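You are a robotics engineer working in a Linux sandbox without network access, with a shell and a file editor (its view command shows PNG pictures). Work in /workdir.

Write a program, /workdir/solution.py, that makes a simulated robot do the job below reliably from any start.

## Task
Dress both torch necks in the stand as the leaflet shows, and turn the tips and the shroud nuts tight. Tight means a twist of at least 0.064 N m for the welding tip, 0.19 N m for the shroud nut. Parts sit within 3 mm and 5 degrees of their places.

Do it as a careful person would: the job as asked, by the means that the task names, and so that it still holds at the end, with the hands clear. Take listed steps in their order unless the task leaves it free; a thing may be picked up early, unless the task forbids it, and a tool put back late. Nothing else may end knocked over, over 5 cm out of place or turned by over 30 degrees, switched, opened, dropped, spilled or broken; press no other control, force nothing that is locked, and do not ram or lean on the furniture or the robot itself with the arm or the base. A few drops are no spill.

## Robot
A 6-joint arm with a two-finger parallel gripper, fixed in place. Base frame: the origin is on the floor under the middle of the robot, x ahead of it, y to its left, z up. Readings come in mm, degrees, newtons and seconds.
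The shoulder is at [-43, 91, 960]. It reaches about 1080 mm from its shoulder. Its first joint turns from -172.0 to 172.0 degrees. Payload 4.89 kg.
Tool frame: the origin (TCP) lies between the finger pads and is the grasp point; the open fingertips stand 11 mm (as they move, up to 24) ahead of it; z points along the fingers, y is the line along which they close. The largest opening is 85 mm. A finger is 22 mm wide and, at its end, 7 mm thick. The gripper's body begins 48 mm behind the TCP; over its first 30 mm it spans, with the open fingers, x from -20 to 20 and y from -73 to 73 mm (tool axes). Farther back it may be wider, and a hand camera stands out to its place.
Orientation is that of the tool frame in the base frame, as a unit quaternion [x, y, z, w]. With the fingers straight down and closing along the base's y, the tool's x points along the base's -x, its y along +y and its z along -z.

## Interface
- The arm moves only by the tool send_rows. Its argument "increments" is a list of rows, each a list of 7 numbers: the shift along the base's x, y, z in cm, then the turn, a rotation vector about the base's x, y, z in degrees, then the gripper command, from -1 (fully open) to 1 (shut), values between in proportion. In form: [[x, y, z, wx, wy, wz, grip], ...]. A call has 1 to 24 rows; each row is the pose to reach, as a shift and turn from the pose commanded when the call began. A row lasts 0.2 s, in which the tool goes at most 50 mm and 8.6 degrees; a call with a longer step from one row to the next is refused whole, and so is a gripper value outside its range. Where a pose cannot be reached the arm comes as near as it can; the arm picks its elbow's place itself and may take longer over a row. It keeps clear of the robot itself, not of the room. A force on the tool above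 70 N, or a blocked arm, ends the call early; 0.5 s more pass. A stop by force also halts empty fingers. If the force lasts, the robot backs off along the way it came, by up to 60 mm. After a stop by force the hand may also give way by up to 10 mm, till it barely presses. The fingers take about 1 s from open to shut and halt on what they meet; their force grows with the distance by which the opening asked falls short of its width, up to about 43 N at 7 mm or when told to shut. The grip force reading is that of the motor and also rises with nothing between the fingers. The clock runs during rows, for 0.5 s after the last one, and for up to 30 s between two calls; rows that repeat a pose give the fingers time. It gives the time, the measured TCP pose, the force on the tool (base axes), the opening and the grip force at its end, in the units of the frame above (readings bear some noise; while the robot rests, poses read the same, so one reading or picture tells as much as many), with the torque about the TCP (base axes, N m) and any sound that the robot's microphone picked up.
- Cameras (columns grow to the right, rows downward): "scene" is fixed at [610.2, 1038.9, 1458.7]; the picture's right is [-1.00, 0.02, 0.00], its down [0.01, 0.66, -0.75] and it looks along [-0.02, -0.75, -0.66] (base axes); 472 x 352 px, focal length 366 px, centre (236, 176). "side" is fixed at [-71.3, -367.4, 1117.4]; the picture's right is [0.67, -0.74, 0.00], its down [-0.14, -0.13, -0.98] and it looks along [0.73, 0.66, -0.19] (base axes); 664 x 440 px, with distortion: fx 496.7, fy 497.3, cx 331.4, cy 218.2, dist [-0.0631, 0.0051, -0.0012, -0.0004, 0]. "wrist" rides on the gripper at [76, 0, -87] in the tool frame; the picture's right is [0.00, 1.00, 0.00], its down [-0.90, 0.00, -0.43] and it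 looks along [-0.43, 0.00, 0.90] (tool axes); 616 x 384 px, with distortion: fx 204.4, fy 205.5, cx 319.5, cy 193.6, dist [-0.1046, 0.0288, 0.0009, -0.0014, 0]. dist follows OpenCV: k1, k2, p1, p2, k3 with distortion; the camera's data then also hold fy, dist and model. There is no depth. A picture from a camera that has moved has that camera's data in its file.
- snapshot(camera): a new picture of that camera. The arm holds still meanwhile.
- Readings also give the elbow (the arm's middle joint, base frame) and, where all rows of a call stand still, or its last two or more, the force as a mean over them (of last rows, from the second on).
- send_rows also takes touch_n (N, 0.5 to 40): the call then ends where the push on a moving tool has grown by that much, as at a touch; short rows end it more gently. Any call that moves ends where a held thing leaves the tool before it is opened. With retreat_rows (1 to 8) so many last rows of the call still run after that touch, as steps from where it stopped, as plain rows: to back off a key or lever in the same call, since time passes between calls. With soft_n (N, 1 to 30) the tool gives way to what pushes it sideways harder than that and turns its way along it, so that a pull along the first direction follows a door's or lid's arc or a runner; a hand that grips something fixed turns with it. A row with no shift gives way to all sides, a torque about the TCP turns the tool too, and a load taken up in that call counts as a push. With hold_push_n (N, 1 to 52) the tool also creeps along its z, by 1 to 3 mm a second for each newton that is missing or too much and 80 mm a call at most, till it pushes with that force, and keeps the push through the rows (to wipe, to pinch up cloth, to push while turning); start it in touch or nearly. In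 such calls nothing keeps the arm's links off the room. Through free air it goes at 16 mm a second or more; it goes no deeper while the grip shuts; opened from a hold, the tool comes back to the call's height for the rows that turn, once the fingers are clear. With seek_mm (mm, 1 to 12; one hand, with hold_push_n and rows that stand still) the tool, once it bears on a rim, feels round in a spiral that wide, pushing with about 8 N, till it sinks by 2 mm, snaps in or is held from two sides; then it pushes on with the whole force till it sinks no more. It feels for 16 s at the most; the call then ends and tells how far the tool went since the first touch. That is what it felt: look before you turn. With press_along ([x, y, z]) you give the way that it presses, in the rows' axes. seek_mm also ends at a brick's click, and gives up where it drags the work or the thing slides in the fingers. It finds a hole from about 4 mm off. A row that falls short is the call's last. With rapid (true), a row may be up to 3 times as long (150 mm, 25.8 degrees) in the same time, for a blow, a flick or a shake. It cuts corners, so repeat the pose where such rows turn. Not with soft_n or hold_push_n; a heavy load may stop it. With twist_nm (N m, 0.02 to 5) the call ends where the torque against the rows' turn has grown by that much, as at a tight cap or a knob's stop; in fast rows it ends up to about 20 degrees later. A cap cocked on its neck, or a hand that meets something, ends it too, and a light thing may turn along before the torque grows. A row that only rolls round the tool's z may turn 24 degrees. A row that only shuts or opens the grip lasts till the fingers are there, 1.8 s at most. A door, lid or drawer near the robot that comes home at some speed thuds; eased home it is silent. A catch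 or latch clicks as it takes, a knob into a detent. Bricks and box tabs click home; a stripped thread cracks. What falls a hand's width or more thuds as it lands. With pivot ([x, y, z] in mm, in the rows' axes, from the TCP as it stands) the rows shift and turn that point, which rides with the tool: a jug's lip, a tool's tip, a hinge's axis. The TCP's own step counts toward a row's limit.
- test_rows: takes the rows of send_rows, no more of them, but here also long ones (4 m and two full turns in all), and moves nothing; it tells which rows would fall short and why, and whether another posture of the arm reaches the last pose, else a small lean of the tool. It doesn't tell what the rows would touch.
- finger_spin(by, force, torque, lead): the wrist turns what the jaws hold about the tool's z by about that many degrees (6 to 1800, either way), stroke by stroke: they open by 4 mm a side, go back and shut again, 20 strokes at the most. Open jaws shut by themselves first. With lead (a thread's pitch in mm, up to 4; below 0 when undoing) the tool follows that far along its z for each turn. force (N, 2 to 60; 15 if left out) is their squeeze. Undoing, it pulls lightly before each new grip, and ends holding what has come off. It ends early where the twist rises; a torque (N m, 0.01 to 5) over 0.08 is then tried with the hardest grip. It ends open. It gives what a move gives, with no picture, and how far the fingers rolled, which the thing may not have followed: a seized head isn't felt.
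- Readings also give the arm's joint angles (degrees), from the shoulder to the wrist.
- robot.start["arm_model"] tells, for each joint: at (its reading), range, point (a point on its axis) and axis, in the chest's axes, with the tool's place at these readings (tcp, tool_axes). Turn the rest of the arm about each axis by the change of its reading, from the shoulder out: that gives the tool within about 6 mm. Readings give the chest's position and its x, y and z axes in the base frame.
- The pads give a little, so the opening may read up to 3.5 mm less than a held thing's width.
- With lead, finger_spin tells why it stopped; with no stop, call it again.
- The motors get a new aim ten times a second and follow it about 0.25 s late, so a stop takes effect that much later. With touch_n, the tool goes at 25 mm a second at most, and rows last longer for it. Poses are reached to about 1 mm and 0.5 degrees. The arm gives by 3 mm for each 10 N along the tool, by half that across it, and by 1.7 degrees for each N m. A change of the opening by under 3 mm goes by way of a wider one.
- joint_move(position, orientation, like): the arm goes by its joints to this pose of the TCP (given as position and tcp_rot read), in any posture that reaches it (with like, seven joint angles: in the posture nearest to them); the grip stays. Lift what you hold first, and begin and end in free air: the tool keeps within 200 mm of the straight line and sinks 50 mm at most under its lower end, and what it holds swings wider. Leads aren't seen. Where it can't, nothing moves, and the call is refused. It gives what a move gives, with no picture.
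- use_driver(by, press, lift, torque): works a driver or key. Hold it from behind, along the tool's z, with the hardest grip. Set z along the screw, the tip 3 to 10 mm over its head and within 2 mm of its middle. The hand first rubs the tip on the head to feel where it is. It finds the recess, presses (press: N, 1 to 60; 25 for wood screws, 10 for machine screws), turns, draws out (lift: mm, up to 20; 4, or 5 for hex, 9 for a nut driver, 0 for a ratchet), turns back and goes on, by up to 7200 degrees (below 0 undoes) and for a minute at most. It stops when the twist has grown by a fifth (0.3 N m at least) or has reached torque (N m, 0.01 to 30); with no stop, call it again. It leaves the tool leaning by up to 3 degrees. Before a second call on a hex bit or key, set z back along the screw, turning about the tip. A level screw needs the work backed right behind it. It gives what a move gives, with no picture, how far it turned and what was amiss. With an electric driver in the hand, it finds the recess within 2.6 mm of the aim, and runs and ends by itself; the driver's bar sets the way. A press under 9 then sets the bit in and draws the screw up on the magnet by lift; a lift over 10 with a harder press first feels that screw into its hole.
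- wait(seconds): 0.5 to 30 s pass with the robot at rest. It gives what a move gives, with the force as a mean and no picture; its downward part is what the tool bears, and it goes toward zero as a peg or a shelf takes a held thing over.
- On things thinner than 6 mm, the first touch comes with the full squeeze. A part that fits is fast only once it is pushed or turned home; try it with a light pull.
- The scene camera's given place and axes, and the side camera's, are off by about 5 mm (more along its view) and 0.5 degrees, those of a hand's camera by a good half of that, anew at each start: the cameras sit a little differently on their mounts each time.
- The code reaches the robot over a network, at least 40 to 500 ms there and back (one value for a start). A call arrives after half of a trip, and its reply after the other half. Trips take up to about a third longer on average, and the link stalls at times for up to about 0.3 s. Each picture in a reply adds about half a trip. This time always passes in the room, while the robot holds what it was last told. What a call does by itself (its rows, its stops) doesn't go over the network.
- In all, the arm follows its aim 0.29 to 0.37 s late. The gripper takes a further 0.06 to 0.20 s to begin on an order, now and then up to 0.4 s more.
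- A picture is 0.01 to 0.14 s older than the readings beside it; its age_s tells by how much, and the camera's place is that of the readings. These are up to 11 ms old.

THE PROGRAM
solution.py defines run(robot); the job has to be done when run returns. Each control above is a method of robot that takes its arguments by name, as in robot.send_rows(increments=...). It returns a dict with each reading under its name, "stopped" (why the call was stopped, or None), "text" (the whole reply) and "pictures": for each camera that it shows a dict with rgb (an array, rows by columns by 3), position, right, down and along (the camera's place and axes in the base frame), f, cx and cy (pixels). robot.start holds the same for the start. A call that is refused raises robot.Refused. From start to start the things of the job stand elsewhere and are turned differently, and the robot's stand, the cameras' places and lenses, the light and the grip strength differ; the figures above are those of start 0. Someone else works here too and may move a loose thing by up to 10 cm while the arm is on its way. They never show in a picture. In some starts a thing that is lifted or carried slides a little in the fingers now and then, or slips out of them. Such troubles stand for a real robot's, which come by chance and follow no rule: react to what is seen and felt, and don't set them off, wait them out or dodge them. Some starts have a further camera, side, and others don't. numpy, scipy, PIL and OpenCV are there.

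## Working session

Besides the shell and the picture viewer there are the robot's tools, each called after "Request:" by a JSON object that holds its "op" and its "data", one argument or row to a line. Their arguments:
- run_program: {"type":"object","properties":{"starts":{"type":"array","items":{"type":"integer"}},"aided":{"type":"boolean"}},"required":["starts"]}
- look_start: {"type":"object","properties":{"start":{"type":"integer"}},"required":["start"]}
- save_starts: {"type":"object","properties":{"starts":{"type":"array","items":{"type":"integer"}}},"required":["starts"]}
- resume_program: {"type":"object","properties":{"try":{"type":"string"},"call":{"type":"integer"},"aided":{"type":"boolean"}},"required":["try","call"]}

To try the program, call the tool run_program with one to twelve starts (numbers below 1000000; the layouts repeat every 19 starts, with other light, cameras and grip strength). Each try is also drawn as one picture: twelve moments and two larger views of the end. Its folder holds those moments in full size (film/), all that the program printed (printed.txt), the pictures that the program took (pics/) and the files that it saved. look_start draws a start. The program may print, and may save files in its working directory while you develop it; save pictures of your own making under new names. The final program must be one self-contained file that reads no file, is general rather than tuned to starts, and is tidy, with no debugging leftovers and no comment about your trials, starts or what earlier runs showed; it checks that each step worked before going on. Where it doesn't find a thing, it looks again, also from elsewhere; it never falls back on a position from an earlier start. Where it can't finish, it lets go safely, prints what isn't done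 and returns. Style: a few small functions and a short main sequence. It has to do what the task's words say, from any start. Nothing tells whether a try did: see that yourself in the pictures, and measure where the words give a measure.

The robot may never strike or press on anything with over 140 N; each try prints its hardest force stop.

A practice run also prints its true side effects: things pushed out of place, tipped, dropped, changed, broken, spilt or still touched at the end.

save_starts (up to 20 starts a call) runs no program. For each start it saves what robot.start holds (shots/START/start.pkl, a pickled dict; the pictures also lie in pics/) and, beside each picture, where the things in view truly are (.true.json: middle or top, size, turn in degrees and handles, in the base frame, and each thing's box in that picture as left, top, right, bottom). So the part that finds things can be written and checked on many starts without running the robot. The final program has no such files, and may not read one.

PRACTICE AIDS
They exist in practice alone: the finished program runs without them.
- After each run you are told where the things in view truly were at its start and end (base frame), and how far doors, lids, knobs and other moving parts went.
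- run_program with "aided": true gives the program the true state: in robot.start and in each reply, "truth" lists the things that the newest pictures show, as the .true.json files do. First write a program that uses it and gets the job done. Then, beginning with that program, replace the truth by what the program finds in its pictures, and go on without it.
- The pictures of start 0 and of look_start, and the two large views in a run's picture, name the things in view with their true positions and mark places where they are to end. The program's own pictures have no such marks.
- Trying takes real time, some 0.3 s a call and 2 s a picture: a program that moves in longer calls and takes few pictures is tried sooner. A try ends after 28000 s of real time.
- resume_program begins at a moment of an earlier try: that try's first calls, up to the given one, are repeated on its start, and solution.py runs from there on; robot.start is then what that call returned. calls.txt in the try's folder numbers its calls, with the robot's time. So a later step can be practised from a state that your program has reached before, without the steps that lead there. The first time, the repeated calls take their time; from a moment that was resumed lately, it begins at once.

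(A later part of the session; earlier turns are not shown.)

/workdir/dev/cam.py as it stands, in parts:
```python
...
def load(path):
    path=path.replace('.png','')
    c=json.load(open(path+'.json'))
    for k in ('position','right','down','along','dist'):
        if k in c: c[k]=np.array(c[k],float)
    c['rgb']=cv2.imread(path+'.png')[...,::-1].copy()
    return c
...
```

View /tmp/a.png

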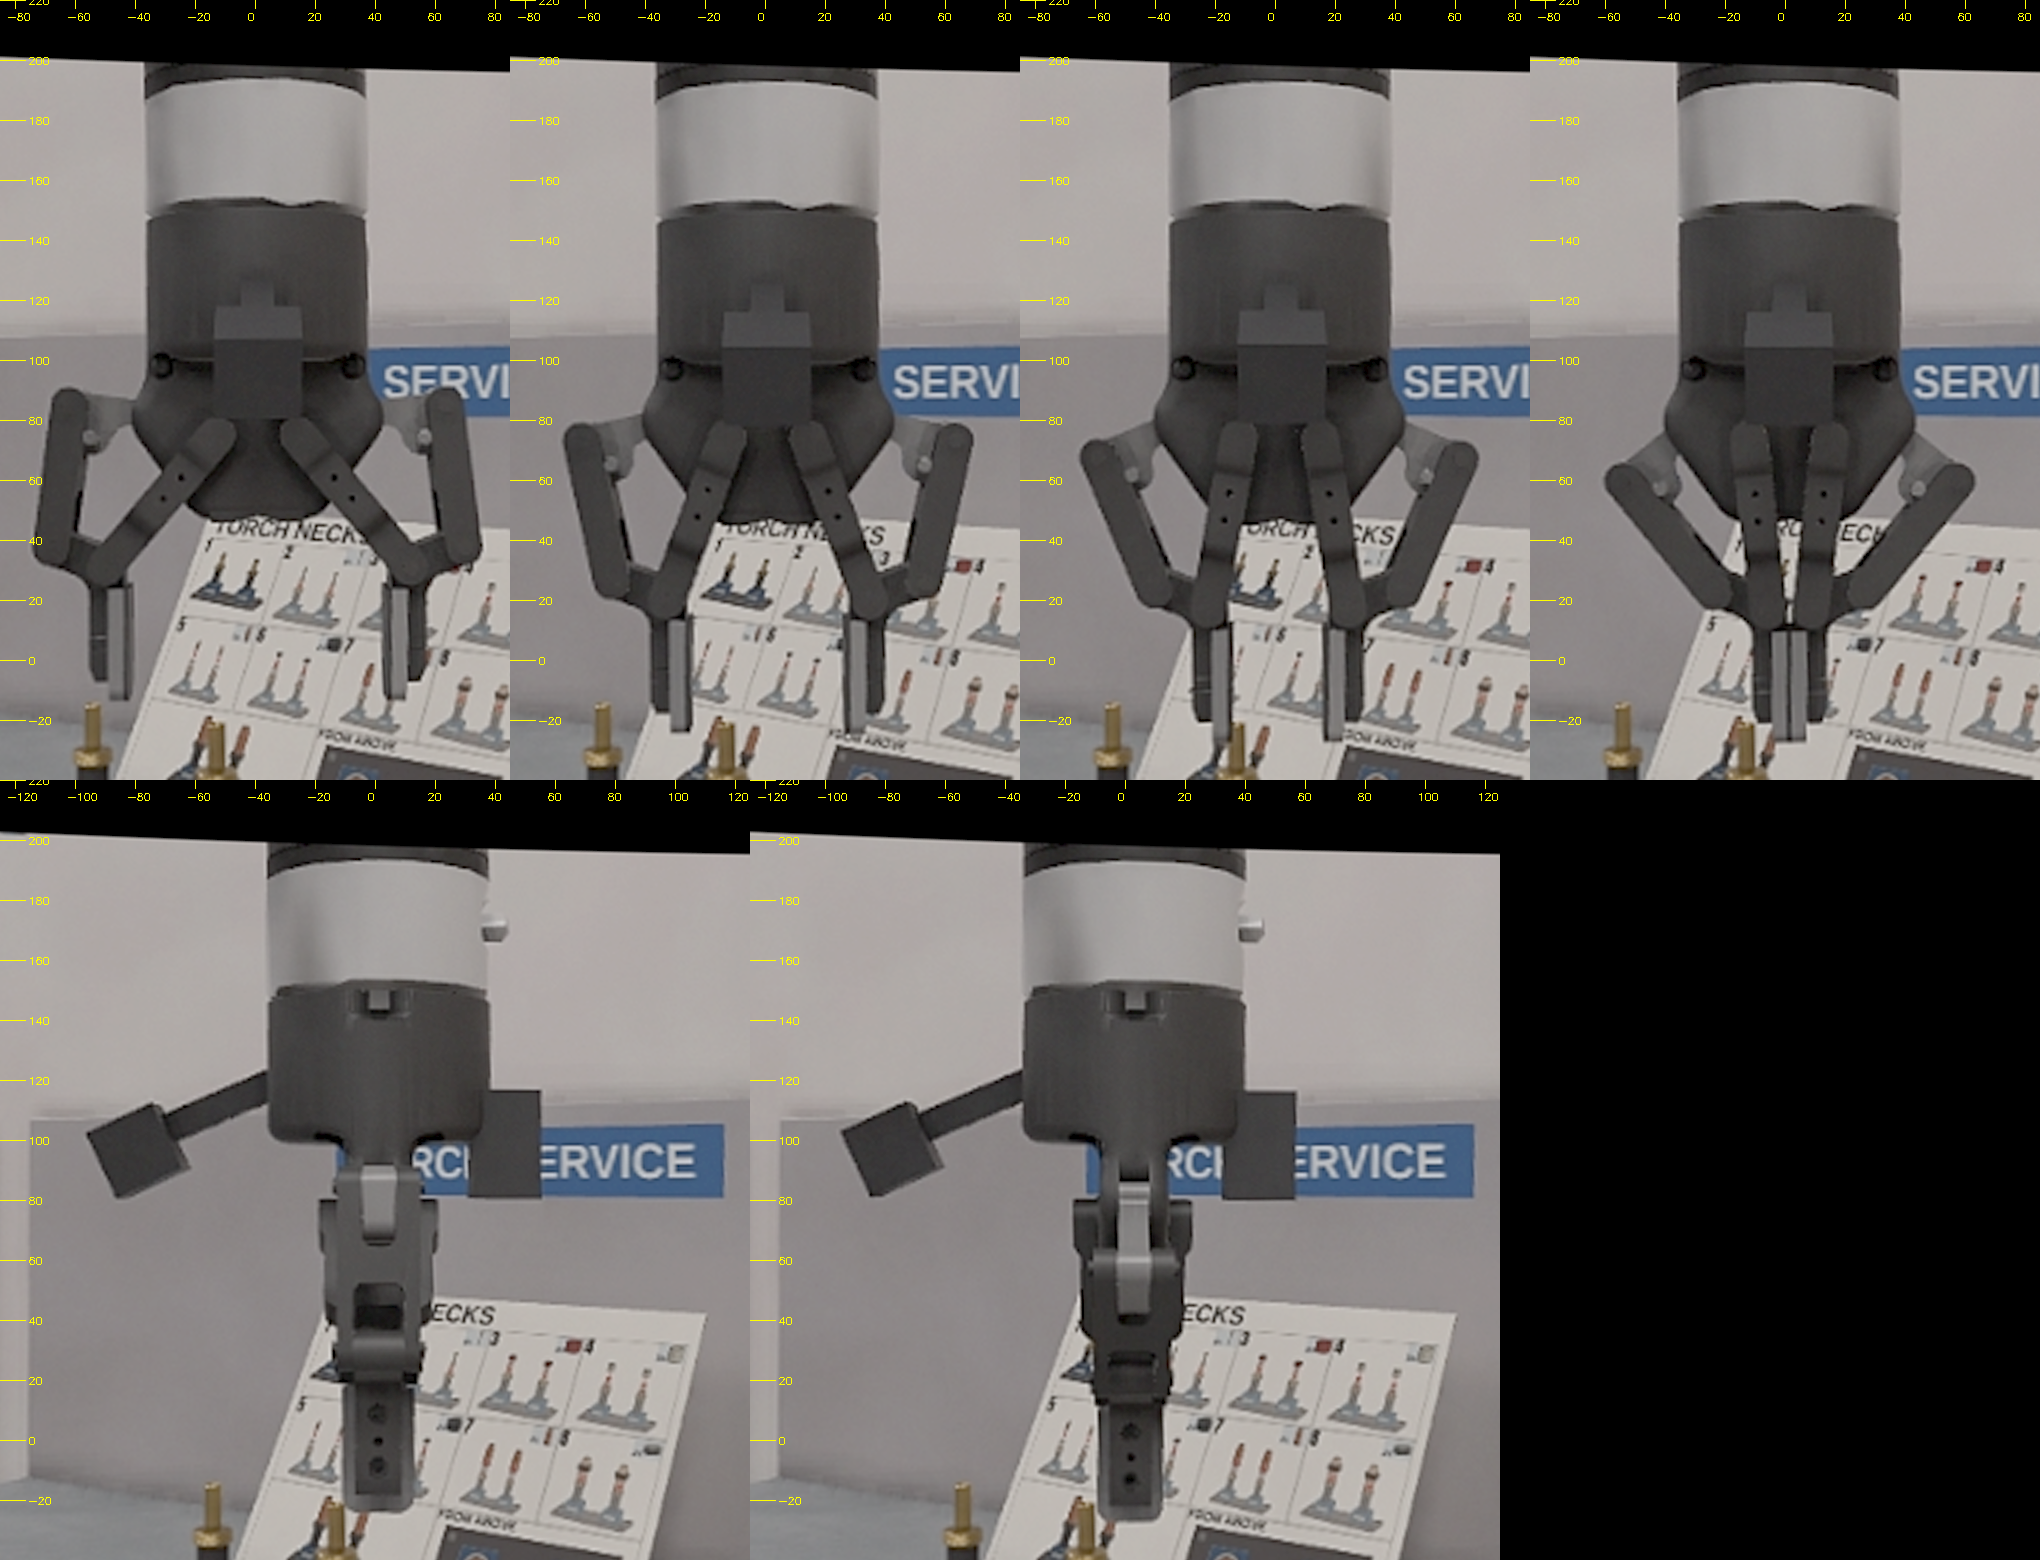

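```bash
cd /workdir; cat > solution.py <<'E'
import numpy as np
from scipy.spatial.transform import Rotation as Rot

def run(robot):
    log=open('log.txt','w')
    D=Rot.from_quat([0,1,0,0])
    C={'p':np.array(robot.start['position']),'R':Rot.from_quat(robot.start['tcp_rot'])}
    def go(p,R=D,grip=-1,hold=0,n=None,tag='',**kw):
        p=np.array(p,float)
        d=p-C['p']; rv=(R*C['R'].inv()).as_rotvec(degrees=True)
        n=n or int(max(np.linalg.norm(d)/40,np.linalg.norm(rv)/8))+1
        rows=[list(d*(i+1)/n/10)+list(rv*(i+1)/n)+[grip] for i in range(n)]
        r=robot.send_rows(increments=rows+rows[-1:]*hold,**kw)
        C['p']=p;C['R']=R
        e=(Rot.from_quat(r['tcp_rot'])*R.inv()).as_rotvec(degrees=True)
        print(tag,np.round(p,1),'err',np.round(r['position']-p,1),np.round(e,1),r['joint angles'],r['contact_force'] if kw else '',r['stopped'] or '',r['t'],file=log)
        return r
    P=np.array([816,238,950.])
    go(P+[0,0,50]); go(P,hold=2)
    for ax in (0,1):
        for i in list(range(1,6))+list(range(4,-3,-1)):
            go(P+np.eye(3)[ax]*0.2*i,hold=1,tag='xy'[ax])
        go(P,hold=1)
    for i in range(1,6): go(P-[0,0,3*i],hold=1,tag='z')
    for i in range(4):
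        go(P+[0,0,20],tag='up'); go(P,hold=1,tag='dn',n=[1,3,8,16][i])
    for i in range(3): go(P,hold=3,tag='still')
    go([700,350,950],grip=1); go([700,350,775],grip=1,hold=2)
    r=go([700,350,755],grip=1,n=20,touch_n=3,tag='touch')
    print(r['text'],file=log)
    r=robot.wait(seconds=1); print(r['text'],file=log)
    for i in range(3):
        r=robot.send_rows(increments=[[0,0,-0.1,0,0,0,1]]*3); print(r['position'],r['contact_force'],file=log)
    for i in range(8):
        r=robot.send_rows(increments=[[0,0,0.1,0,0,0,1]]*3); print(r['position'],r['contact_force'],file=log)
    r=robot.send_rows(increments=[[0,0,2,0,0,0,1]]*3)
    log.close()
E
```

```text
(no output)
```

Request:
{"op": "run_program", "data": {
  "starts": [0]
}}

```text
start 0: the program ran to its end; ended at 91 s after 60 calls; force stops 0; side effects: none; picture: runs/006_start0/film.png
truly, at the start (base frame, mm): neck liner middle [783.0, 133.0, 772.0], turned -100.0 degrees; insulator ring middle [703.0, 456.0, 747.0], turned -88.0 degrees; gas diffuser middle [823.0, 457.0, 750.0], turned 125.0 degrees; spatter guard middle [623.0, 614.0, 747.0], turned 158.0 degrees; gas shroud middle [658.0, 51.0, 776.0], turned 113.0 degrees; neck liner middle [776.0, 89.0, 772.0], turned -100.0 degrees; insulator ring middle [579.0, 495.0, 747.0], turned -117.0 degrees; gas diffuser middle [909.0, 380.0, 750.0], turned -148.0 degrees; spatter guard middle [854.0, 538.0, 747.0], turned -115.0 degrees; gas shroud middle [637.0, 158.0, 776.0], turned 102.0 degrees; welding tip middle [768.0, 44.0, 802.0], turned -10.0 degrees; shroud nut middle [710.0, 238.0, 748.0], turned -173.0 degrees; welding tip middle [760.0, 0.0, 802.0], turned -10.0 degrees; shroud nut middle [867.0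, -111.0, 748.0], turned -176.0 degrees
truly, at the end (base frame, mm): neck liner middle [783.0, 133.0, 772.0], turned -100.0 degrees; insulator ring middle [703.0, 456.0, 747.0], turned -88.0 degrees; gas diffuser middle [823.0, 457.0, 750.0], turned 125.0 degrees; spatter guard middle [623.0, 614.0, 747.0], turned 158.0 degrees; gas shroud middle [658.0, 51.0, 776.0], turned 113.0 degrees; neck liner middle [776.0, 89.0, 772.0], turned -100.0 degrees; insulator ring middle [579.0, 495.0, 747.0], turned -117.0 degrees; gas diffuser middle [909.0, 380.0, 750.0], turned -148.0 degrees; spatter guard middle [854.0, 538.0, 747.0], turned -115.0 degrees; gas shroud middle [637.0, 158.0, 776.0], turned 102.0 degrees; welding tip middle [768.0, 44.0, 802.0], turned -10.0 degrees; shroud nut middle [710.0, 238.0, 748.0], turned -173.0 degrees; welding tip middle [760.0, 0.0, 802.0], turned -10.0 degrees; shroud nut middle [867.0, -111.0, 748.0], turned -176.0 degrees; tip holder middle [772.0, 67.0, 764.0], turned -100.0 degrees; leaflet middle [1088.0, 273.0, 873.0], turned -95.0 degrees
```

```bash
cd /workdir; cat runs/006_start0/log.txt || ls runs/006_start0
```

```text
 [ 816.  238. 1000.] err [0.7 1.  0.5] [0.  0.2 0. ] [7.8, 43.3, 0.0, 50.5, 93.7, 90.0, 7.8]   4.0
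 [816. 238. 950.] err [-0.5 -0.2  0.1] [0. 0. 0.] [7.7, 44.1, 0.0, 56.7, 100.8, 90.0, 7.7]   5.7
x [816.2 238.  950. ] err [-0.6 -0.1  0.2] [0. 0. 0.] [7.7, 44.1, 0.0, 56.7, 100.8, 90.0, 7.7]   7.0
x [816.4 238.  950. ] err [0.5 0.  0.1] [0. 0. 0.] [7.7, 44.2, 0.0, 56.4, 100.6, 90.0, 7.7]   8.2
x [816.6 238.  950. ] err [0.2 0.  0.1] [0. 0. 0.] [7.7, 44.2, 0.0, 56.4, 100.6, 90.0, 7.7]   9.5
x [816.8 238.  950. ] err [0.  0.  0.1] [0. 0. 0.] [7.7, 44.2, 0.0, 56.4, 100.6, 90.0, 7.7]   10.8
x [817. 238. 950.] err [-0.2 -0.1  0.1] [0. 0. 0.] [7.7, 44.2, 0.0, 56.4, 100.6, 90.0, 7.7]   12.1
x [816.8 238.  950. ] err [0.  0.  0.1] [0. 0. 0.] [7.7, 44.2, 0.0, 56.4, 100.6, 90.0, 7.7]   13.3
x [816.6 238.  950. ] err [0.2 0.  0.1] [0. 0. 0.] [7.7, 44.2, 0.0, 56.4, 100.6, 90.0, 7.7]   14.6
x [816.4 238.  950. ] err [0.4 0.  0.1] [0. 0. 0.] [7.7, 44.2, 0.0, 56.4, 100.6, 90.0, 7.7]   15.9
x [816.2 238.  950. ] err [ 0.6 -0.1  0.1] [0. 0. 0.] [7.7, 44.2, 0.0, 56.4, 100.6, 90.0, 7.7]   17.1
x [816. 238. 950.] err [0.9 0.  0.1] [0. 0. 0.] [7.7, 44.2, 0.0, 56.4, 100.6, 90.0, 7.7]   18.4
x [815.8 238.  950. ] err [-0.4  0.2  0.2] [0. 0. 0.] [7.7, 44.1, 0.0, 56.7, 100.8, 90.0, 7.7]   19.7
x [815.6 238.  950. ] err [-0.2  0.2  0.2] [0. 0. 0.] [7.7, 44.1, 0.0, 56.7, 100.8, 90.0, 7.7]   20.9
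 [816. 238. 950.] err [-0.6  0.2  0.2] [0. 0. 0.] [7.7, 44.1, 0.0, 56.7, 100.8, 90.0, 7.7]   22.2
y [816.  238.2 950. ] err [-0.6  0.   0.2] [0. 0. 0.] [7.7, 44.1, 0.0, 56.7, 100.8, 90.0, 7.7]   23.5
y [816.  238.4 950. ] err [-0.6 -0.2  0.2] [0. 0. 0.] [7.7, 44.1, 0.0, 56.7, 100.8, 90.0, 7.7]   24.7
y [816.  238.6 950. ] err [-0.6  0.5  0.1] [0. 0. 0.] [7.8, 44.1, 0.0, 56.6, 100.7, 90.0, 7.8]   26.0
y [816.  238.8 950. ] err [-0.6  0.3  0.1] [0. 0. 0.] [7.8, 44.1, 0.0, 56.6, 100.7, 90.0, 7.8]   27.2
y [816. 239. 950.] err [ 0.6 -0.1  0.2] [0. 0. 0.] [7.8, 44.3, 0.0, 56.3, 100.6, 90.0, 7.8]   28.5
y [816.  238.8 950. ] err [0.5 0.1 0.2] [0. 0. 0.] [7.8, 44.3, 0.0, 56.3, 100.6, 90.0, 7.8]   29.8
y [816.  238.6 950. ] err [0.5 0.3 0.2] [0. 0. 0.] [7.8, 44.3, 0.0, 56.3, 100.6, 90.0, 7.8]   31.1
y [816.  238.4 950. ] err [ 0.6 -0.3  0.3] [0. 0. 0.] [7.7, 44.2, 0.0, 56.4, 100.6, 90.0, 7.7]   32.3
y [816.  238.2 950. ] err [ 0.6 -0.1  0.2] [0. 0. 0.] [7.7, 44.2, 0.0, 56.4, 100.6, 90.0, 7.7]   33.6
y [816. 238. 950.] err [0.6 0.1 0.2] [0. 0. 0.] [7.7, 44.2, 0.0, 56.4, 100.6, 90.0, 7.7]   34.9
y [816.  237.8 950. ] err [0.6 0.3 0.2] [0. 0. 0.] [7.7, 44.2, 0.0, 56.4, 100.6, 90.0, 7.7]   36.1
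y [816.  237.6 950. ] err [0.6 0.5 0.2] [0. 0. 0.] [7.7, 44.2, 0.0, 56.4, 100.6, 90.0, 7.7]   37.4
 [816. 238. 950.] err [0.6 0.1 0.3] [0. 0. 0.] [7.7, 44.2, 0.0, 56.4, 100.6, 90.0, 7.7]   38.7
z [816. 238. 947.] err [-0.5  0.1 -0.1] [0. 0. 0.] [7.7, 44.2, 0.0, 57.0, 101.1, 90.0, 7.7]   40.0
z [816. 238. 944.] err [-0.6  0.   0.2] [0. 0. 0.] [7.7, 44.3, 0.0, 57.2, 101.5, 90.0, 7.7]   41.2
z [816. 238. 941.] err [-0.6 -0.1  0. ] [0. 0. 0.] [7.7, 44.4, 0.0, 57.5, 101.9, 90.0, 7.7]   42.5
z [816. 238. 938.] err [-0.6  0.  -0.2] [0. 0. 0.] [7.7, 44.5, 0.0, 57.8, 102.2, 90.0, 7.7]   43.8
z [816. 238. 935.] err [-0.4  0.1 -0.1] [0. 0. 0.] [7.7, 44.6, 0.0, 58.1, 102.6, 90.0, 7.7]   45.0
up [816. 238. 970.] err [-0.3  1.4 -0.4] [ 0.  -0.1  0. ] [7.8, 43.6, 0.0, 54.6, 98.3, 90.0, 7.8]   46.1
dn [816. 238. 950.] err [0.6 1.  0.3] [0. 0. 0.] [7.8, 44.3, 0.0, 56.3, 100.5, 90.0, 7.8]   47.4
up [816. 238. 970.] err [0.1 0.2 0.8] [ 0.  -0.1  0. ] [7.8, 43.6, 0.0, 54.5, 98.1, 90.0, 7.8]   48.4
dn [816. 238. 950.] err [-0.2 -0.3  1. ] [0. 0. 0.] [7.7, 44.1, 0.0, 56.5, 100.6, 90.0, 7.7]   50.1
up [816. 238. 970.] err [ 0.3 -0.2  1. ] [ 0.  -0.1  0. ] [7.7, 43.6, 0.0, 54.5, 98.1, 90.0, 7.7]   51.2
dn [816. 238. 950.] err [ 0.  -0.3  0. ] [0. 0. 0.] [7.7, 44.2, 0.0, 56.5, 100.7, 90.0, 7.7]   53.9
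up [816. 238. 970.] err [ 0.   0.  -0.7] [0. 0. 0.] [7.7, 43.6, 0.0, 54.7, 98.3, 90.0, 7.7]   54.9
dn [816. 238. 950.] err [ 0.1 -0.2 -0.2] [0. 0. 0.] [7.7, 44.1, 0.0, 56.6, 100.7, 90.0, 7.7]   59.2
still [816. 238. 950.] err [ 0.1 -0.2 -0.1] [0. 0. 0.] [7.7, 44.1, 0.0, 56.6, 100.7, 90.0, 7.7]   60.8
still [816. 238. 950.] err [ 0.1 -0.2 -0.1] [0. 0. 0.] [7.7, 44.1, 0.0, 56.6, 100.7, 90.0, 7.7]   62.5
still [816. 238. 950.] err [ 0.1 -0.2 -0.1] [0. 0. 0.] [7.7, 44.1, 0.0, 56.6, 100.7, 90.0, 7.7]   64.2
 [700. 350. 950.] err [ 0.  -0.3 -0.2] [-0.1 -0.2 -0.1] [18.1, 34.8, 0.0, 72.6, 107.6, 90.1, 18.2]   66.1
 [700. 350. 775.] err [ 0.7 -0.3  0.5] [ 0.  -0.1  0. ] [18.1, 46.0, 0.0, 81.4, 127.5, 90.0, 18.1]   68.3
touch [700. 350. 755.] err [0.2 0.6 8.7] [ 0.  -0.1  0. ] [18.1, 47.0, 0.0, 81.6, 128.6, 90.0, 18.2] [0.0, 0.1, -0.5] stopped in row 15: the force on the tool changed by as much as was asked; the commanded pose now lies on the row's line, as far along as the tool got 72.0
t: 72.0
position: [700.2, 350.6, 763.7]
tcp_rot: [0.0, 1.0, 0.0, 0.001]
contact_force: [0.0, 0.1, -0.5]
moment: [-0.03, 0.01, -0.01]
grip_width: 0.0
grasp_force: 32.4
joint angles: [18.1, 47.0, 0.0, 81.6, 128.6, 90.0, 18.2]
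elbow: [353.6, 105.3, 1248.4]
joints allow a turn about the tool's z of: [150.0, -190.0]
chest position: [0.0, -0.1, 960.0]
chest axes: [[1.0, 0.0, 0.0], [0.0, 1.0, 0.0], [0.0, 0.0, 1.0]]
stopped in row 15: the force on the tool changed by as much as was asked; the commanded pose now lies on the row's line, as far along as the tool got
t: 73.7
position: [700.3, 350.7, 763.7]
tcp_rot: [0.0, 1.0, 0.0, 0.001]
contact_force: [-0.2, 0.4, 1.0]
mean force: [0.19, 0.22, -0.02]
moment: [0.02, 0.02, 0.03]
grip_width: 0.0
grasp_force: 32.4
joint angles: [18.2, 47.0, 0.0, 81.6, 128.6, 90.0, 18.2]
elbow: [353.6, 105.3, 1248.4]
chest position: [0.0, -0.1, 960.0]
chest axes: [[1.0, 0.0, 0.0], [0.0, 1.0, 0.0], [0.0, 0.0, 1.0]]
[700.2, 350.2, 763.8] [-0.7, 1.3, 2.6]
[700.2, 350.2, 763.8] [-1.3, -0.9, 4.1]
[700.2, 350.2, 763.7] [1.6, 0.9, 6.2]
[700.2, 350.2, 763.8] [0.2, 0.3, 5.7]
[700.2, 350.2, 763.8] [0.0, 1.4, 3.2]
[700.2, 350.1, 763.8] [-0.5, 0.0, 0.6]
[700.4, 350.2, 764.9] [0.5, -0.2, -0.1]
[700.1, 350.1, 766.0] [0.3, 0.2, -0.5]
[700.3, 350.1, 767.0] [-0.8, 0.5, -0.6]
[700.1, 350.3, 767.8] [0.3, 0.3, -0.2]
[700.2, 350.2, 768.9] [-0.3, -0.4, 0.2]
```

```bash
cd /workdir/dev; cat > vis.py <<'E'
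import cv2
import numpy as np
from scipy.optimize import least_squares
from scipy.spatial.transform import Rotation as Rot

UP = np.array([0.0, 0.0, 1.0])

def unit(v):
    v = np.asarray(v, float)
    return v / np.maximum(np.linalg.norm(v, axis=-1, keepdims=True), 1e-9)

class View:
    def __init__(self, pic):
        self.rgb = pic['rgb'].astype(np.float32)
        self.axes0 = Rot.from_matrix(np.array([pic['right'], pic['down'], pic['along']])).as_matrix()
        self.eye0 = np.array(pic['position'], float)
        self.f = np.array([pic['f'], pic.get('fy', pic['f'])])
        self.c = np.array([pic['cx'], pic['cy']])
        self.dist = np.array(pic.get('dist', np.zeros(5)), float)
        self.soft = cv2.GaussianBlur(self.rgb, (0, 0), 0.6)
        self.remount(np.zeros(6))

    def remount(self, mount):
        self.eye = self.eye0 + mount[:3] @ self.axes0
        self.axes = Rot.from_rotvec(mount[3:], degrees=True).as_matrix() @ self.axes0
        return self

    def project(self, points):
        q = (np.asarray(points, float) - self.eye) @ self.axes.T
        depth = np.maximum(q[..., 2], 1e-3)
        x, y = np.clip(q[..., 0] / depth, -3, 3), np.clip(q[..., 1] / depth, -3, 3)
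        k1, k2, p1, p2, k3 = self.dist
        r2 = x * x + y * y
        g = 1 + r2 * (k1 + r2 * (k2 + r2 * k3))
        xy = np.stack([x * g + 2 * p1 * x * y + p2 * (r2 + 2 * x * x), y * g + p1 * (r2 + 2 * y * y) + 2 * p2 * x * y], -1)
        return xy * self.f + self.c

def sample(image, uv):
    uv = np.asarray(uv, np.float32)
    flat = uv.reshape(-1, 2)
    pad = -len(flat) % 1024
    grid = np.pad(flat, ((0, pad), (0, 0))).reshape(-1, 1024, 2)
    out = cv2.remap(image, grid, None, cv2.INTER_LINEAR, borderMode=cv2.BORDER_REPLICATE)
    return out.reshape(-1, *image.shape[2:])[:len(flat)].reshape(*uv.shape[:-1], *image.shape[2:])

def outline(shape, foot, axis, eye, step=1.2):
    """Visible edge points of a turned part, and their directions, relative to its foot"""
    prof = np.array(shape['outer'], float)
    e = eye - foot
    u = unit(e - (e @ axis) * axis + 1e-6); v = np.cross(axis, u)
    B = np.array([u, v, axis]); e = B @ e
    pts, dirs, ids = [], [], []
    for i,(r, z) in enumerate(shape['rims']):
        a = np.linspace(0, 2 * np.pi, int(np.clip(2 * np.pi * r / step, 16, 60)), endpoint=False)
        pts.append(np.c_[r * np.cos(a), r * np.sin(a), z + 0 * a]); dirs.append(np.c_[-np.sin(a), np.cos(a), 0 * a]); ids+= [i]*len(a)
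    for i,((r0, z0), (r1, z1)) in enumerate(zip(prof[:-1], prof[1:])):
        if z1 - z0 < 4: continue
        k = (r1 - r0) / (z1 - z0)
        c = (r0 + k * (e[2] - z0)) / max(e[0], 1e-3)
        if abs(c) > 0.97: continue
        t = np.linspace(0.1, 0.9, max(3, int((z1 - z0) * e[0] / np.linalg.norm(e) / step)))[:, None]
        for s in (-1, 1):
            side = np.array([c, s * np.sqrt(1 - c * c), 0])
            a, b = side * r0 + UP * z0, side * r1 + UP * z1
            pts.append(a + t * (b - a)); dirs.append(np.tile(unit(b - a), (len(t), 1))); ids+=[100+i]*len(t)
    pts, dirs, ids = np.vstack(pts), np.vstack(dirs), np.array(ids)
    ray = pts[:, None] + unit(e - pts)[:, None] * np.arange(1.0, 90, 1.0)[:, None]
    rad = np.hypot(ray[..., 0], ray[..., 1])
    inside = (rad < np.interp(ray[..., 2], prof[:, 1], prof[:, 0], 0, 0) - 0.15) & (rad > shape['bore'] + 0.15)
    seen = ~inside.any(1)
    return pts[seen] @ B, dirs[seen] @ B, ids[seen]

def normals(view, pts, dirs):
    uv = view.project(pts)
    t = unit(view.project(pts + 0.1 * dirs) - uv)
    return uv, np.stack([-t[..., 1], t[..., 0]], -1)

def snap_to_edges(view, pts, dirs, reach):
    uv, n = normals(view, pts, dirs)
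    s = np.arange(-reach - 0.75, reach + 0.76, 0.25)
    col = sample(view.soft, uv[:, None] + s[:, None] * n[:, None])
    g = np.linalg.norm(col[:, 4:] - col[:, :-4], axis=-1)
    s = s[2:-2]
    peak = (g[:, 1:-1] >= g[:, :-2]) & (g[:, 1:-1] > g[:, 2:])
    score = np.where(peak, g[:, 1:-1] * np.exp(-0.5 * (s[1:-1] / (0.6 * reach)) ** 2), 0)
    k = score.argmax(1) + 1
    i = np.arange(len(k))
    a, b, c = g[i, k - 1], g[i, k], g[i, k + 1]
    off = s[k] + 0.25 * np.clip(0.5 * (a - c) / np.minimum(a - 2 * b + c, -1e-6), -0.5, 0.5)
    w = np.where(score.max(1) > 0, b / (b + 10), 0)
    return uv + off[:, None] * n, n, w
E
cat > m3.py <<'E'
from vis import *
from cam import load
import glob
P='../runs/004_start0/pics/'
def neck(p):
    rs,rb,rc,hc,hc2=p
    return dict(outer=[(12.5,-90),(12.5,hc2-.01),(rc,hc2),(rc,hc),(rs,hc+.01),(rs,0)],bore=rb,rims=[(rs,0),(rb,0),(rc,hc),(rc,hc2)])
V=[View(load(P+n+'_wrist')) for n in '006 009 013 017 021 027 031 034'.split()]
x=np.r_[np.zeros(6),816,238,816,358,876]
x[0]=-2
sp=[6.6,4.3,15.6,-37,-46]
def feet(x): return [np.r_[x[6:8],x[10]],np.r_[x[8:10],x[10]]]
for reach in (4,3,2,2,1.5,1.5):
    obs=[]
    for v in V:
        v.remount(x[:6])
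        for j,f in enumerate(feet(x)):
            uv=v.project(f)
            if abs(uv[0]-320)>200 or uv[1]<20 or uv[1]>260: continue
            p,d,ids=outline(neck(sp),f,UP,v.eye)
            keep=ids!=100
            p,d,ids=p[keep],d[keep],ids[keep]
            obs.append((v,j,p,ids,*snap_to_edges(v,p+f,d,reach)))
    def res(x):
        return np.concatenate([((v.remount(x[:6]).project(p+feet(x)[j])-t)*n).sum(1)*w for v,j,p,ids,t,n,w in obs])
    x=least_squares(res,x,loss='cauchy',f_scale=0.3).x
    print(np.round(x,2),np.sqrt(np.mean(res(x)**2)).round(2))
ims=[]
for v,j,p,ids,t,n,w in obs:
    f=feet(x)[j]; uv=v.project(p+f); c=v.project(f-[0,0,22]).astype(int); S=5;H=42
    im=cv2.resize(cv2.getRectSubPix(v.rgb,(2*H+1,2*H+1),tuple(map(float,c))),None,fx=S,fy=S,interpolation=cv2.INTER_CUBIC).clip(0,255).astype(np.uint8)
    for a in uv: cv2.circle(im,tuple(((a-c+H+.5)*S-.5).round().astype(int)),1,(0,255,0),-1)
    ims.append(im)
print(len(ims))
ims=ims[:12]
while len(ims)%4: ims.append(ims[0]*0)
cv2.imwrite('/tmp/a.png',np.vstack([np.hstack(ims[i:i+4]) for i in range(0,len(ims),4)])[...,::-1])
E
python3 m3.py
```

```text
[ 7.6000e-01  4.1000e-01  8.1000e-01 -2.7000e-01  4.0000e-01  9.0000e-02
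  8.1787e+02  2.3764e+02  8.1806e+02  3.5735e+02  8.7513e+02] 1.25
[ 6.8000e-01  7.2000e-01  7.1000e-01 -3.0000e-01  3.5000e-01  9.0000e-02
  8.1813e+02  2.3745e+02  8.1820e+02  3.5722e+02  8.7525e+02] 0.66
[ 5.5000e-01  8.3000e-01  7.0000e-01 -3.2000e-01  3.3000e-01  9.0000e-02
  8.1818e+02  2.3739e+02  8.1827e+02  3.5715e+02  8.7527e+02] 0.48
[ 4.8000e-01  9.2000e-01  7.3000e-01 -3.3000e-01  3.2000e-01  8.0000e-02
  8.1822e+02  2.3736e+02  8.1830e+02  3.5710e+02  8.7530e+02] 0.48
[ 5.0000e-01  9.7000e-01  7.6000e-01 -3.5000e-01  3.3000e-01  8.0000e-02
  8.1823e+02  2.3734e+02  8.1833e+02  3.5708e+02  8.7529e+02] 0.4
[ 4.8000e-01  9.4000e-01  7.7000e-01 -3.4000e-01  3.3000e-01  8.0000e-02
  8.1824e+02  2.3730e+02  8.1834e+02  3.5705e+02  8.7528e+02] 0.41
12
```

View /tmp/a.png

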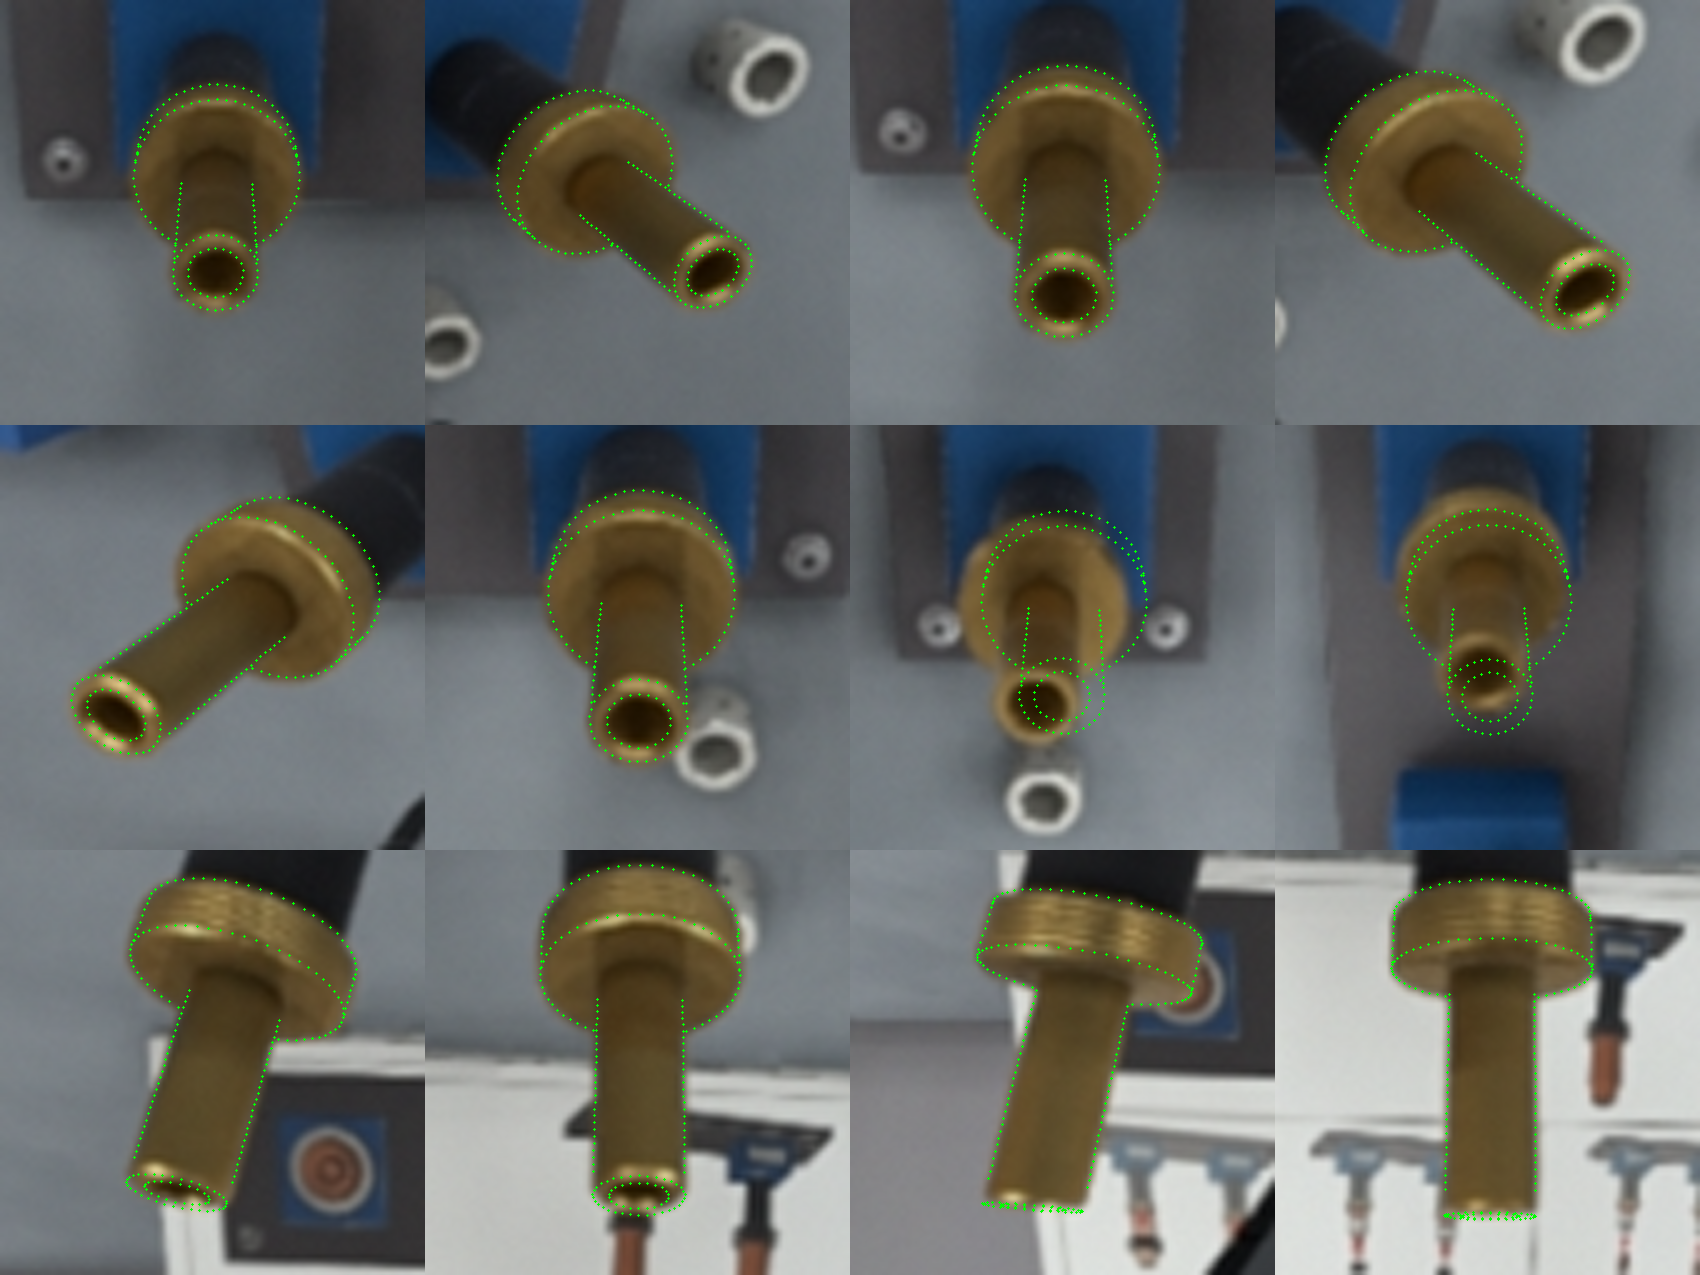

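```bash
cd /workdir/dev; cat >> vis.py <<'E'

def edge_strength(view, uv, n):
    g = np.linalg.norm(sample(view.soft, uv + 0.7 * n) - sample(view.soft, uv - 0.7 * n), axis=-1)
    return g / (g + 20)

def best_shift(view, pts, dirs, reach):
    uv, n = normals(view, pts, dirs)
    s = np.arange(-reach, reach + 0.1, 0.75)
    shifts = np.stack(np.meshgrid(s, s), -1).reshape(-1, 2)
    score = edge_strength(view, uv + shifts[:, None], n).mean(1)
    return shifts[score.argmax()], score.max()
E
sed -i 's/def snap_to_edges(view, pts, dirs, reach):/def snap_to_edges(view, pts, dirs, reach, shift=0):/; s/^    s = np.arange(-reach - 0.75/    uv = uv + shift\n    s = np.arange(-reach - 0.75/' vis.py
cat > m3.py <<'E'
from vis import *
from cam import load
np.set_printoptions(suppress=True,linewidth=160)
P='../runs/004_start0/pics/'
def neck(p):
    rs,rb,rc,hc,hc2=p
    return dict(outer=[(12.5,-50),(12.5,hc2-.01),(rc,hc2),(rc,hc),(rs,hc+.01),(rs,0)],bore=rb,rims=[(rs,0),(rb,0),(rc,hc),(rc,hc2)])
def feet(x): return [np.r_[x[6:8],x[10]],np.r_[x[8:10],x[10]]]
def go(names,free):
  V=[View(load(P+n+'_wrist')) for n in names.split()]
  x=np.r_[np.zeros(6),816,238,816,358,876]
  sp=np.array([6.6,4.3,15.6,-37,-46])
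  for it,reach in enumerate((2,2,2,1.5,1.5,1.5)):
    obs=[]
    for v in V:
        v.remount(x[:6])
        for j,f in enumerate(feet(x)):
            uv=v.project(f)
            if abs(uv[0]-320)>200 or uv[1]<20 or uv[1]>260: continue
            p,d,ids=outline(neck(sp),f,UP,v.eye)
            sh=best_shift(v,p+f,d,9)[0] if it==0 else 0
            obs.append((v,j,p,ids,*snap_to_edges(v,p+f,d,reach,sh)))
    def adj(p,ids,ds):
        rad=unit(p*[1,1,0]); p=p.copy()
        for m,dr,dz in ((ids==0,ds[0],0),(ids==1,ds[1],0),(ids==2,ds[2],ds[3]),(ids==3,ds[2],ds[4]),(ids==104,ds[0],0),(ids==102,ds[2],0)):
            p[m]+=rad[m]*dr+UP*dz
        return p
    def res(y):
        x=y[:11]; ds=y[11:]*free
        return np.concatenate([((v.remount(x[:6]).project(adj(p,ids,ds)+feet(x)[j])-t)*n).sum(1)*w for v,j,p,ids,t,n,w in obs]+[x[:3]*0.05,x[3:6]*0.3,y[11:]*.01])
    y=least_squares(res,np.r_[x,np.zeros(5)],loss='cauchy',f_scale=0.3).x
    x=y[:11]; sp=sp+y[11:]*free
  print(np.round(x,2),np.round(sp,2),np.sqrt(np.mean(res(y)**2)).round(2),np.linalg.norm(x[6:8]-x[8:10]).round(2))
  for v,j,p,ids,t,n,w in obs:
    r=least_squares(lambda s:((v.project(p+feet(x)[j])+s-t)*n).sum(1)*w,[0,0],loss='cauchy',f_scale=.3).x
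    print(np.round(r,2),end=' ')
  print()
go('006 009 013 017 021 027 031 034',1)
go('006 009 013 017 021 027 031 034',0)
go('006 009 013 017 021',0)
go('009 013 017 021 027',0)
E
python3 m3.py
```

```text
[  2.89   1.6    1.24  -0.15   0.21   0.05 819.47 240.06 819.62 359.83 875.26] [  6.82   4.22  15.99 -36.24 -44.7 ] 0.34 119.77
[-0.01 -0.12] [-0.01 -0.01] [-0.07 -0.05] [-0.01  0.09] [-0.04  0.07] [-0.16 -0.09] [0.06 0.08] [ 0.23 -0.3 ] [ 0.02 -0.03] [-0.01 -0.19] [0.03 0.05] [0.03 0.25] 
[  2.74   2.2    1.06  -0.32   0.16   0.02 819.33 240.05 819.51 359.79 876.01] [  6.6   4.3  15.6 -37.  -46. ] 0.41 119.75
[ 0.01 -0.1 ] [-0.01  0.09] [-0.12 -0.1 ] [-0.05  0.24] [0.2  0.16] [-0.26 -0.24] [ 0.07 -0.05] [ 0.07 -0.4 ] [-0.18  0.12] [ 0.05 -0.12] [0.05 0.06] [0.02 0.38] 
[  3.01   2.26   2.01  -0.49   0.24   0.07 819.51 240.07 819.58 359.84 874.74] [  6.6   4.3  15.6 -37.  -46. ] 0.38 119.76
[ 0.02 -0.23] [-0.    0.04] [-0.08 -0.12] [-0.01  0.25] [-0.09  0.27] [-0.25 -0.13] [0.18 0.05] [ 0.06 -0.26] 
[  2.76   2.37   1.18  -0.4    0.16   0.01 819.43 239.98 819.56 359.84 875.78] [  6.6   4.3  15.6 -37.  -46. ] 0.41 119.86
[-0.05 -0.16] [-0.02  0.3 ] [0.16 0.11] [-0.37 -0.2 ] [ 0.15 -0.02] [ 0.12 -0.38] [-0.16  0.2 ] [0.03 0.03] 
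```

```bash
cd /workdir; cat > dev/exp_base.py <<'E'
import numpy as np
from scipy.spatial.transform import Rotation as Rot
D=Rot.from_quat([0,1,0,0])
def T(yaw=0,t=0): return Rot.from_euler('z',yaw,degrees=True)*Rot.from_euler('y',-t,degrees=True)*D
def tip(w): return np.sqrt(57.15**2-(w/2-5.7)**2)-33.1
NECK=[np.array([819.5,240.05]),np.array([819.55,359.85])]
class A:
    def __init__(s,robot):
        s.robot=robot; s.log=open('log.txt','w'); s.r=robot.start; s.sync(); s.g=-1 if s.r['grip_width']>80 else (1 if s.r['grasp_force']>5 else 1-s.r['grip_width']/42.5)
    def sync(s): s.p=np.array(s.r['position']); s.R=Rot.from_quat(s.r['tcp_rot'])
    def say(s,tag):
        r=s.r
        extra=[l for l in r['text'].split('\n') if not l.startswith(('t:','position','tcp_rot','contact_f','moment','grip_w','grasp_f','joint','elbow','chest','mean f'))]
        print(tag,r['t'],r['position'],'F',r.get('mean force',r['contact_force']),'M',r['moment'],'w',r['grip_width'],r['grasp_force'],'j6',r['joint angles'][6],'|'.join(extra)[:330],file=s.log,flush=True)
    def go(s,p=None,R=None,step=40,hold=0,tag=None,**kw):
        p=s.p if p is None else np.array(p,float); R=s.R if R is None else R
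        while True:
            d=p-s.p; rv=(R*s.R.inv()).as_rotvec(degrees=True)
            n=int(max(np.linalg.norm(d)/step,np.linalg.norm(rv)/8))+1; k=min(n,24-hold)
            rows=[list(d*(i+1)/n/10)+list(rv*(i+1)/n)+[s.g] for i in range(k)]
            s.r=s.robot.send_rows(increments=rows+rows[-1:]*hold,**kw)
            if s.r['stopped']:
                f=(np.array(s.r['position'])-s.p)@d/max(d@d,1e-9); s.p=s.p+d*f; break
            s.p=s.p+d*k/n; s.R=Rot.from_rotvec(rv*k/n,degrees=True)*s.R
            if k==n: break
        if tag or s.r['stopped']: s.say(tag)
        return s.r
    def z(s,z,**kw): return s.go([s.p[0],s.p[1],z],**kw)
    def grip(s,w,tag=None):
        s.g=float(np.clip(1-w/42.5,-1,1)); return s.go(hold=2,tag=tag)
    def snap(s,c='wrist'): return s.robot.snapshot(camera=c)
    def things(s,name): return [t for t in s.robot.snapshot(camera='scene')['truth'] if t['name']==name]
    def pick(s,xy,ztips,w,yaw,name,safe=990):
        s.z(safe); s.g=1-(w+16)/42.5
        s.go([xy[0],xy[1],safe],T(yaw)); s.z(ztips+tip(w)+30,hold=1); s.snap()
        s.z(ztips+tip(w),step=4,touch_n=8,tag='down '+name); s.grip(0,'shut'); 
        s.z(ztips+tip(w)+55,step=6,hold=2,tag='lift'); s.snap(); s.z(safe)
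    def put(s,n,z0,z1,name,yaw=0,safe=990,touch=5):
        s.go([*NECK[n],safe],T(yaw)); s.z(z0,step=3,hold=1,tag='over '+name); s.snap()
        return s.z(z1,step=2,touch_n=touch,tag='in')
E
cat dev/exp_base.py > solution.py; cat >> solution.py <<'E'
def run(robot):
    a=A(robot)
    for n,xy in enumerate([(783,133),(776,89)]):
        a.pick(xy,790,8,-10+90*n,'liner')
        a.put(n,876+46+24+6,877+24,'liner'); a.snap()
        a.grip(20,'open'); a.z(930,hold=1); a.snap()
    for n,xy in enumerate([(703,456),(579,495)]):
        a.pick(xy,743,22,0,'ring')
        a.put(n,876+3+24+6,838+3+24,'ring')
        a.grip(36,'open'); a.z(930,hold=1); a.snap()
    for n,(xy,yaw) in enumerate([((823,457),-80),((909,380),0)]):
        a.pick(xy,745,22,yaw,'diff',safe=950)
        a.put(n,876+5+24+6,852+5+24,'diff',safe=950)
        a.grip(36,'open'); a.z(930,hold=1); a.snap()
    a.pick((768,44),791,12,-10,'tip')
    a.put(0,876+10+24+6,876+3+24,'tip',yaw=0); a.snap()
E
```

```text
(no output)
```

Request:
{"op": "run_program", "data": {
  "starts": [0],
  "aided": true
}}

```text
start 0: the program ran to its end; ended at 227 s after 117 calls; force stops 0; side effects: none; picture: runs/007_start0/film.png
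truly, at the start (base frame, mm): neck liner middle [783.0, 133.0, 772.0], turned -100.0 degrees; insulator ring middle [703.0, 456.0, 747.0], turned -88.0 degrees; gas diffuser middle [823.0, 457.0, 750.0], turned 125.0 degrees; spatter guard middle [623.0, 614.0, 747.0], turned 158.0 degrees; gas shroud middle [658.0, 51.0, 776.0], turned 113.0 degrees; neck liner middle [776.0, 89.0, 772.0], turned -100.0 degrees; insulator ring middle [579.0, 495.0, 747.0], turned -117.0 degrees; gas diffuser middle [909.0, 380.0, 750.0], turned -148.0 degrees; spatter guard middle [854.0, 538.0, 747.0], turned -115.0 degrees; gas shroud middle [637.0, 158.0, 776.0], turned 102.0 degrees; welding tip middle [768.0, 44.0, 802.0], turned -10.0 degrees; shroud nut middle [710.0, 238.0, 748.0], turned -173.0 degrees; welding tip middle [760.0, 0.0, 802.0], turned -10.0 degrees; shroud nut middle [867.0, -111.0, 748.0], turned -176.0 degrees
truly, at the end (base frame, mm): neck liner middle [820.0, 240.0, 840.0], turned -90.0 degrees; insulator ring middle [819.0, 240.0, 847.0], turned -87.0 degrees; gas diffuser middle [820.0, 240.0, 864.0], turned -156.0 degrees; spatter guard middle [623.0, 614.0, 747.0], turned 158.0 degrees; gas shroud middle [658.0, 51.0, 776.0], turned 113.0 degrees; neck liner middle [820.0, 360.0, 840.0], turned 175.0 degrees; insulator ring middle [820.0, 360.0, 847.0], turned -117.0 degrees; gas diffuser middle [909.0, 380.0, 750.0], turned -148.0 degrees; spatter guard middle [854.0, 538.0, 747.0], turned -115.0 degrees; gas shroud middle [637.0, 158.0, 776.0], turned 102.0 degrees; welding tip middle [768.0, 44.0, 802.0], turned -10.0 degrees; shroud nut middle [710.0, 238.0, 748.0], turned -173.0 degrees; welding tip middle [761.0, 1.0, 802.0], turned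 -38.0 degrees; shroud nut middle [867.0, -111.0, 748.0], turned -176.0 degrees; tip holder middle [772.0, 67.0, 764.0], turned -100.0 degrees; leaflet middle [1088.0, 273.0, 873.0], turned -95.0 degrees
```

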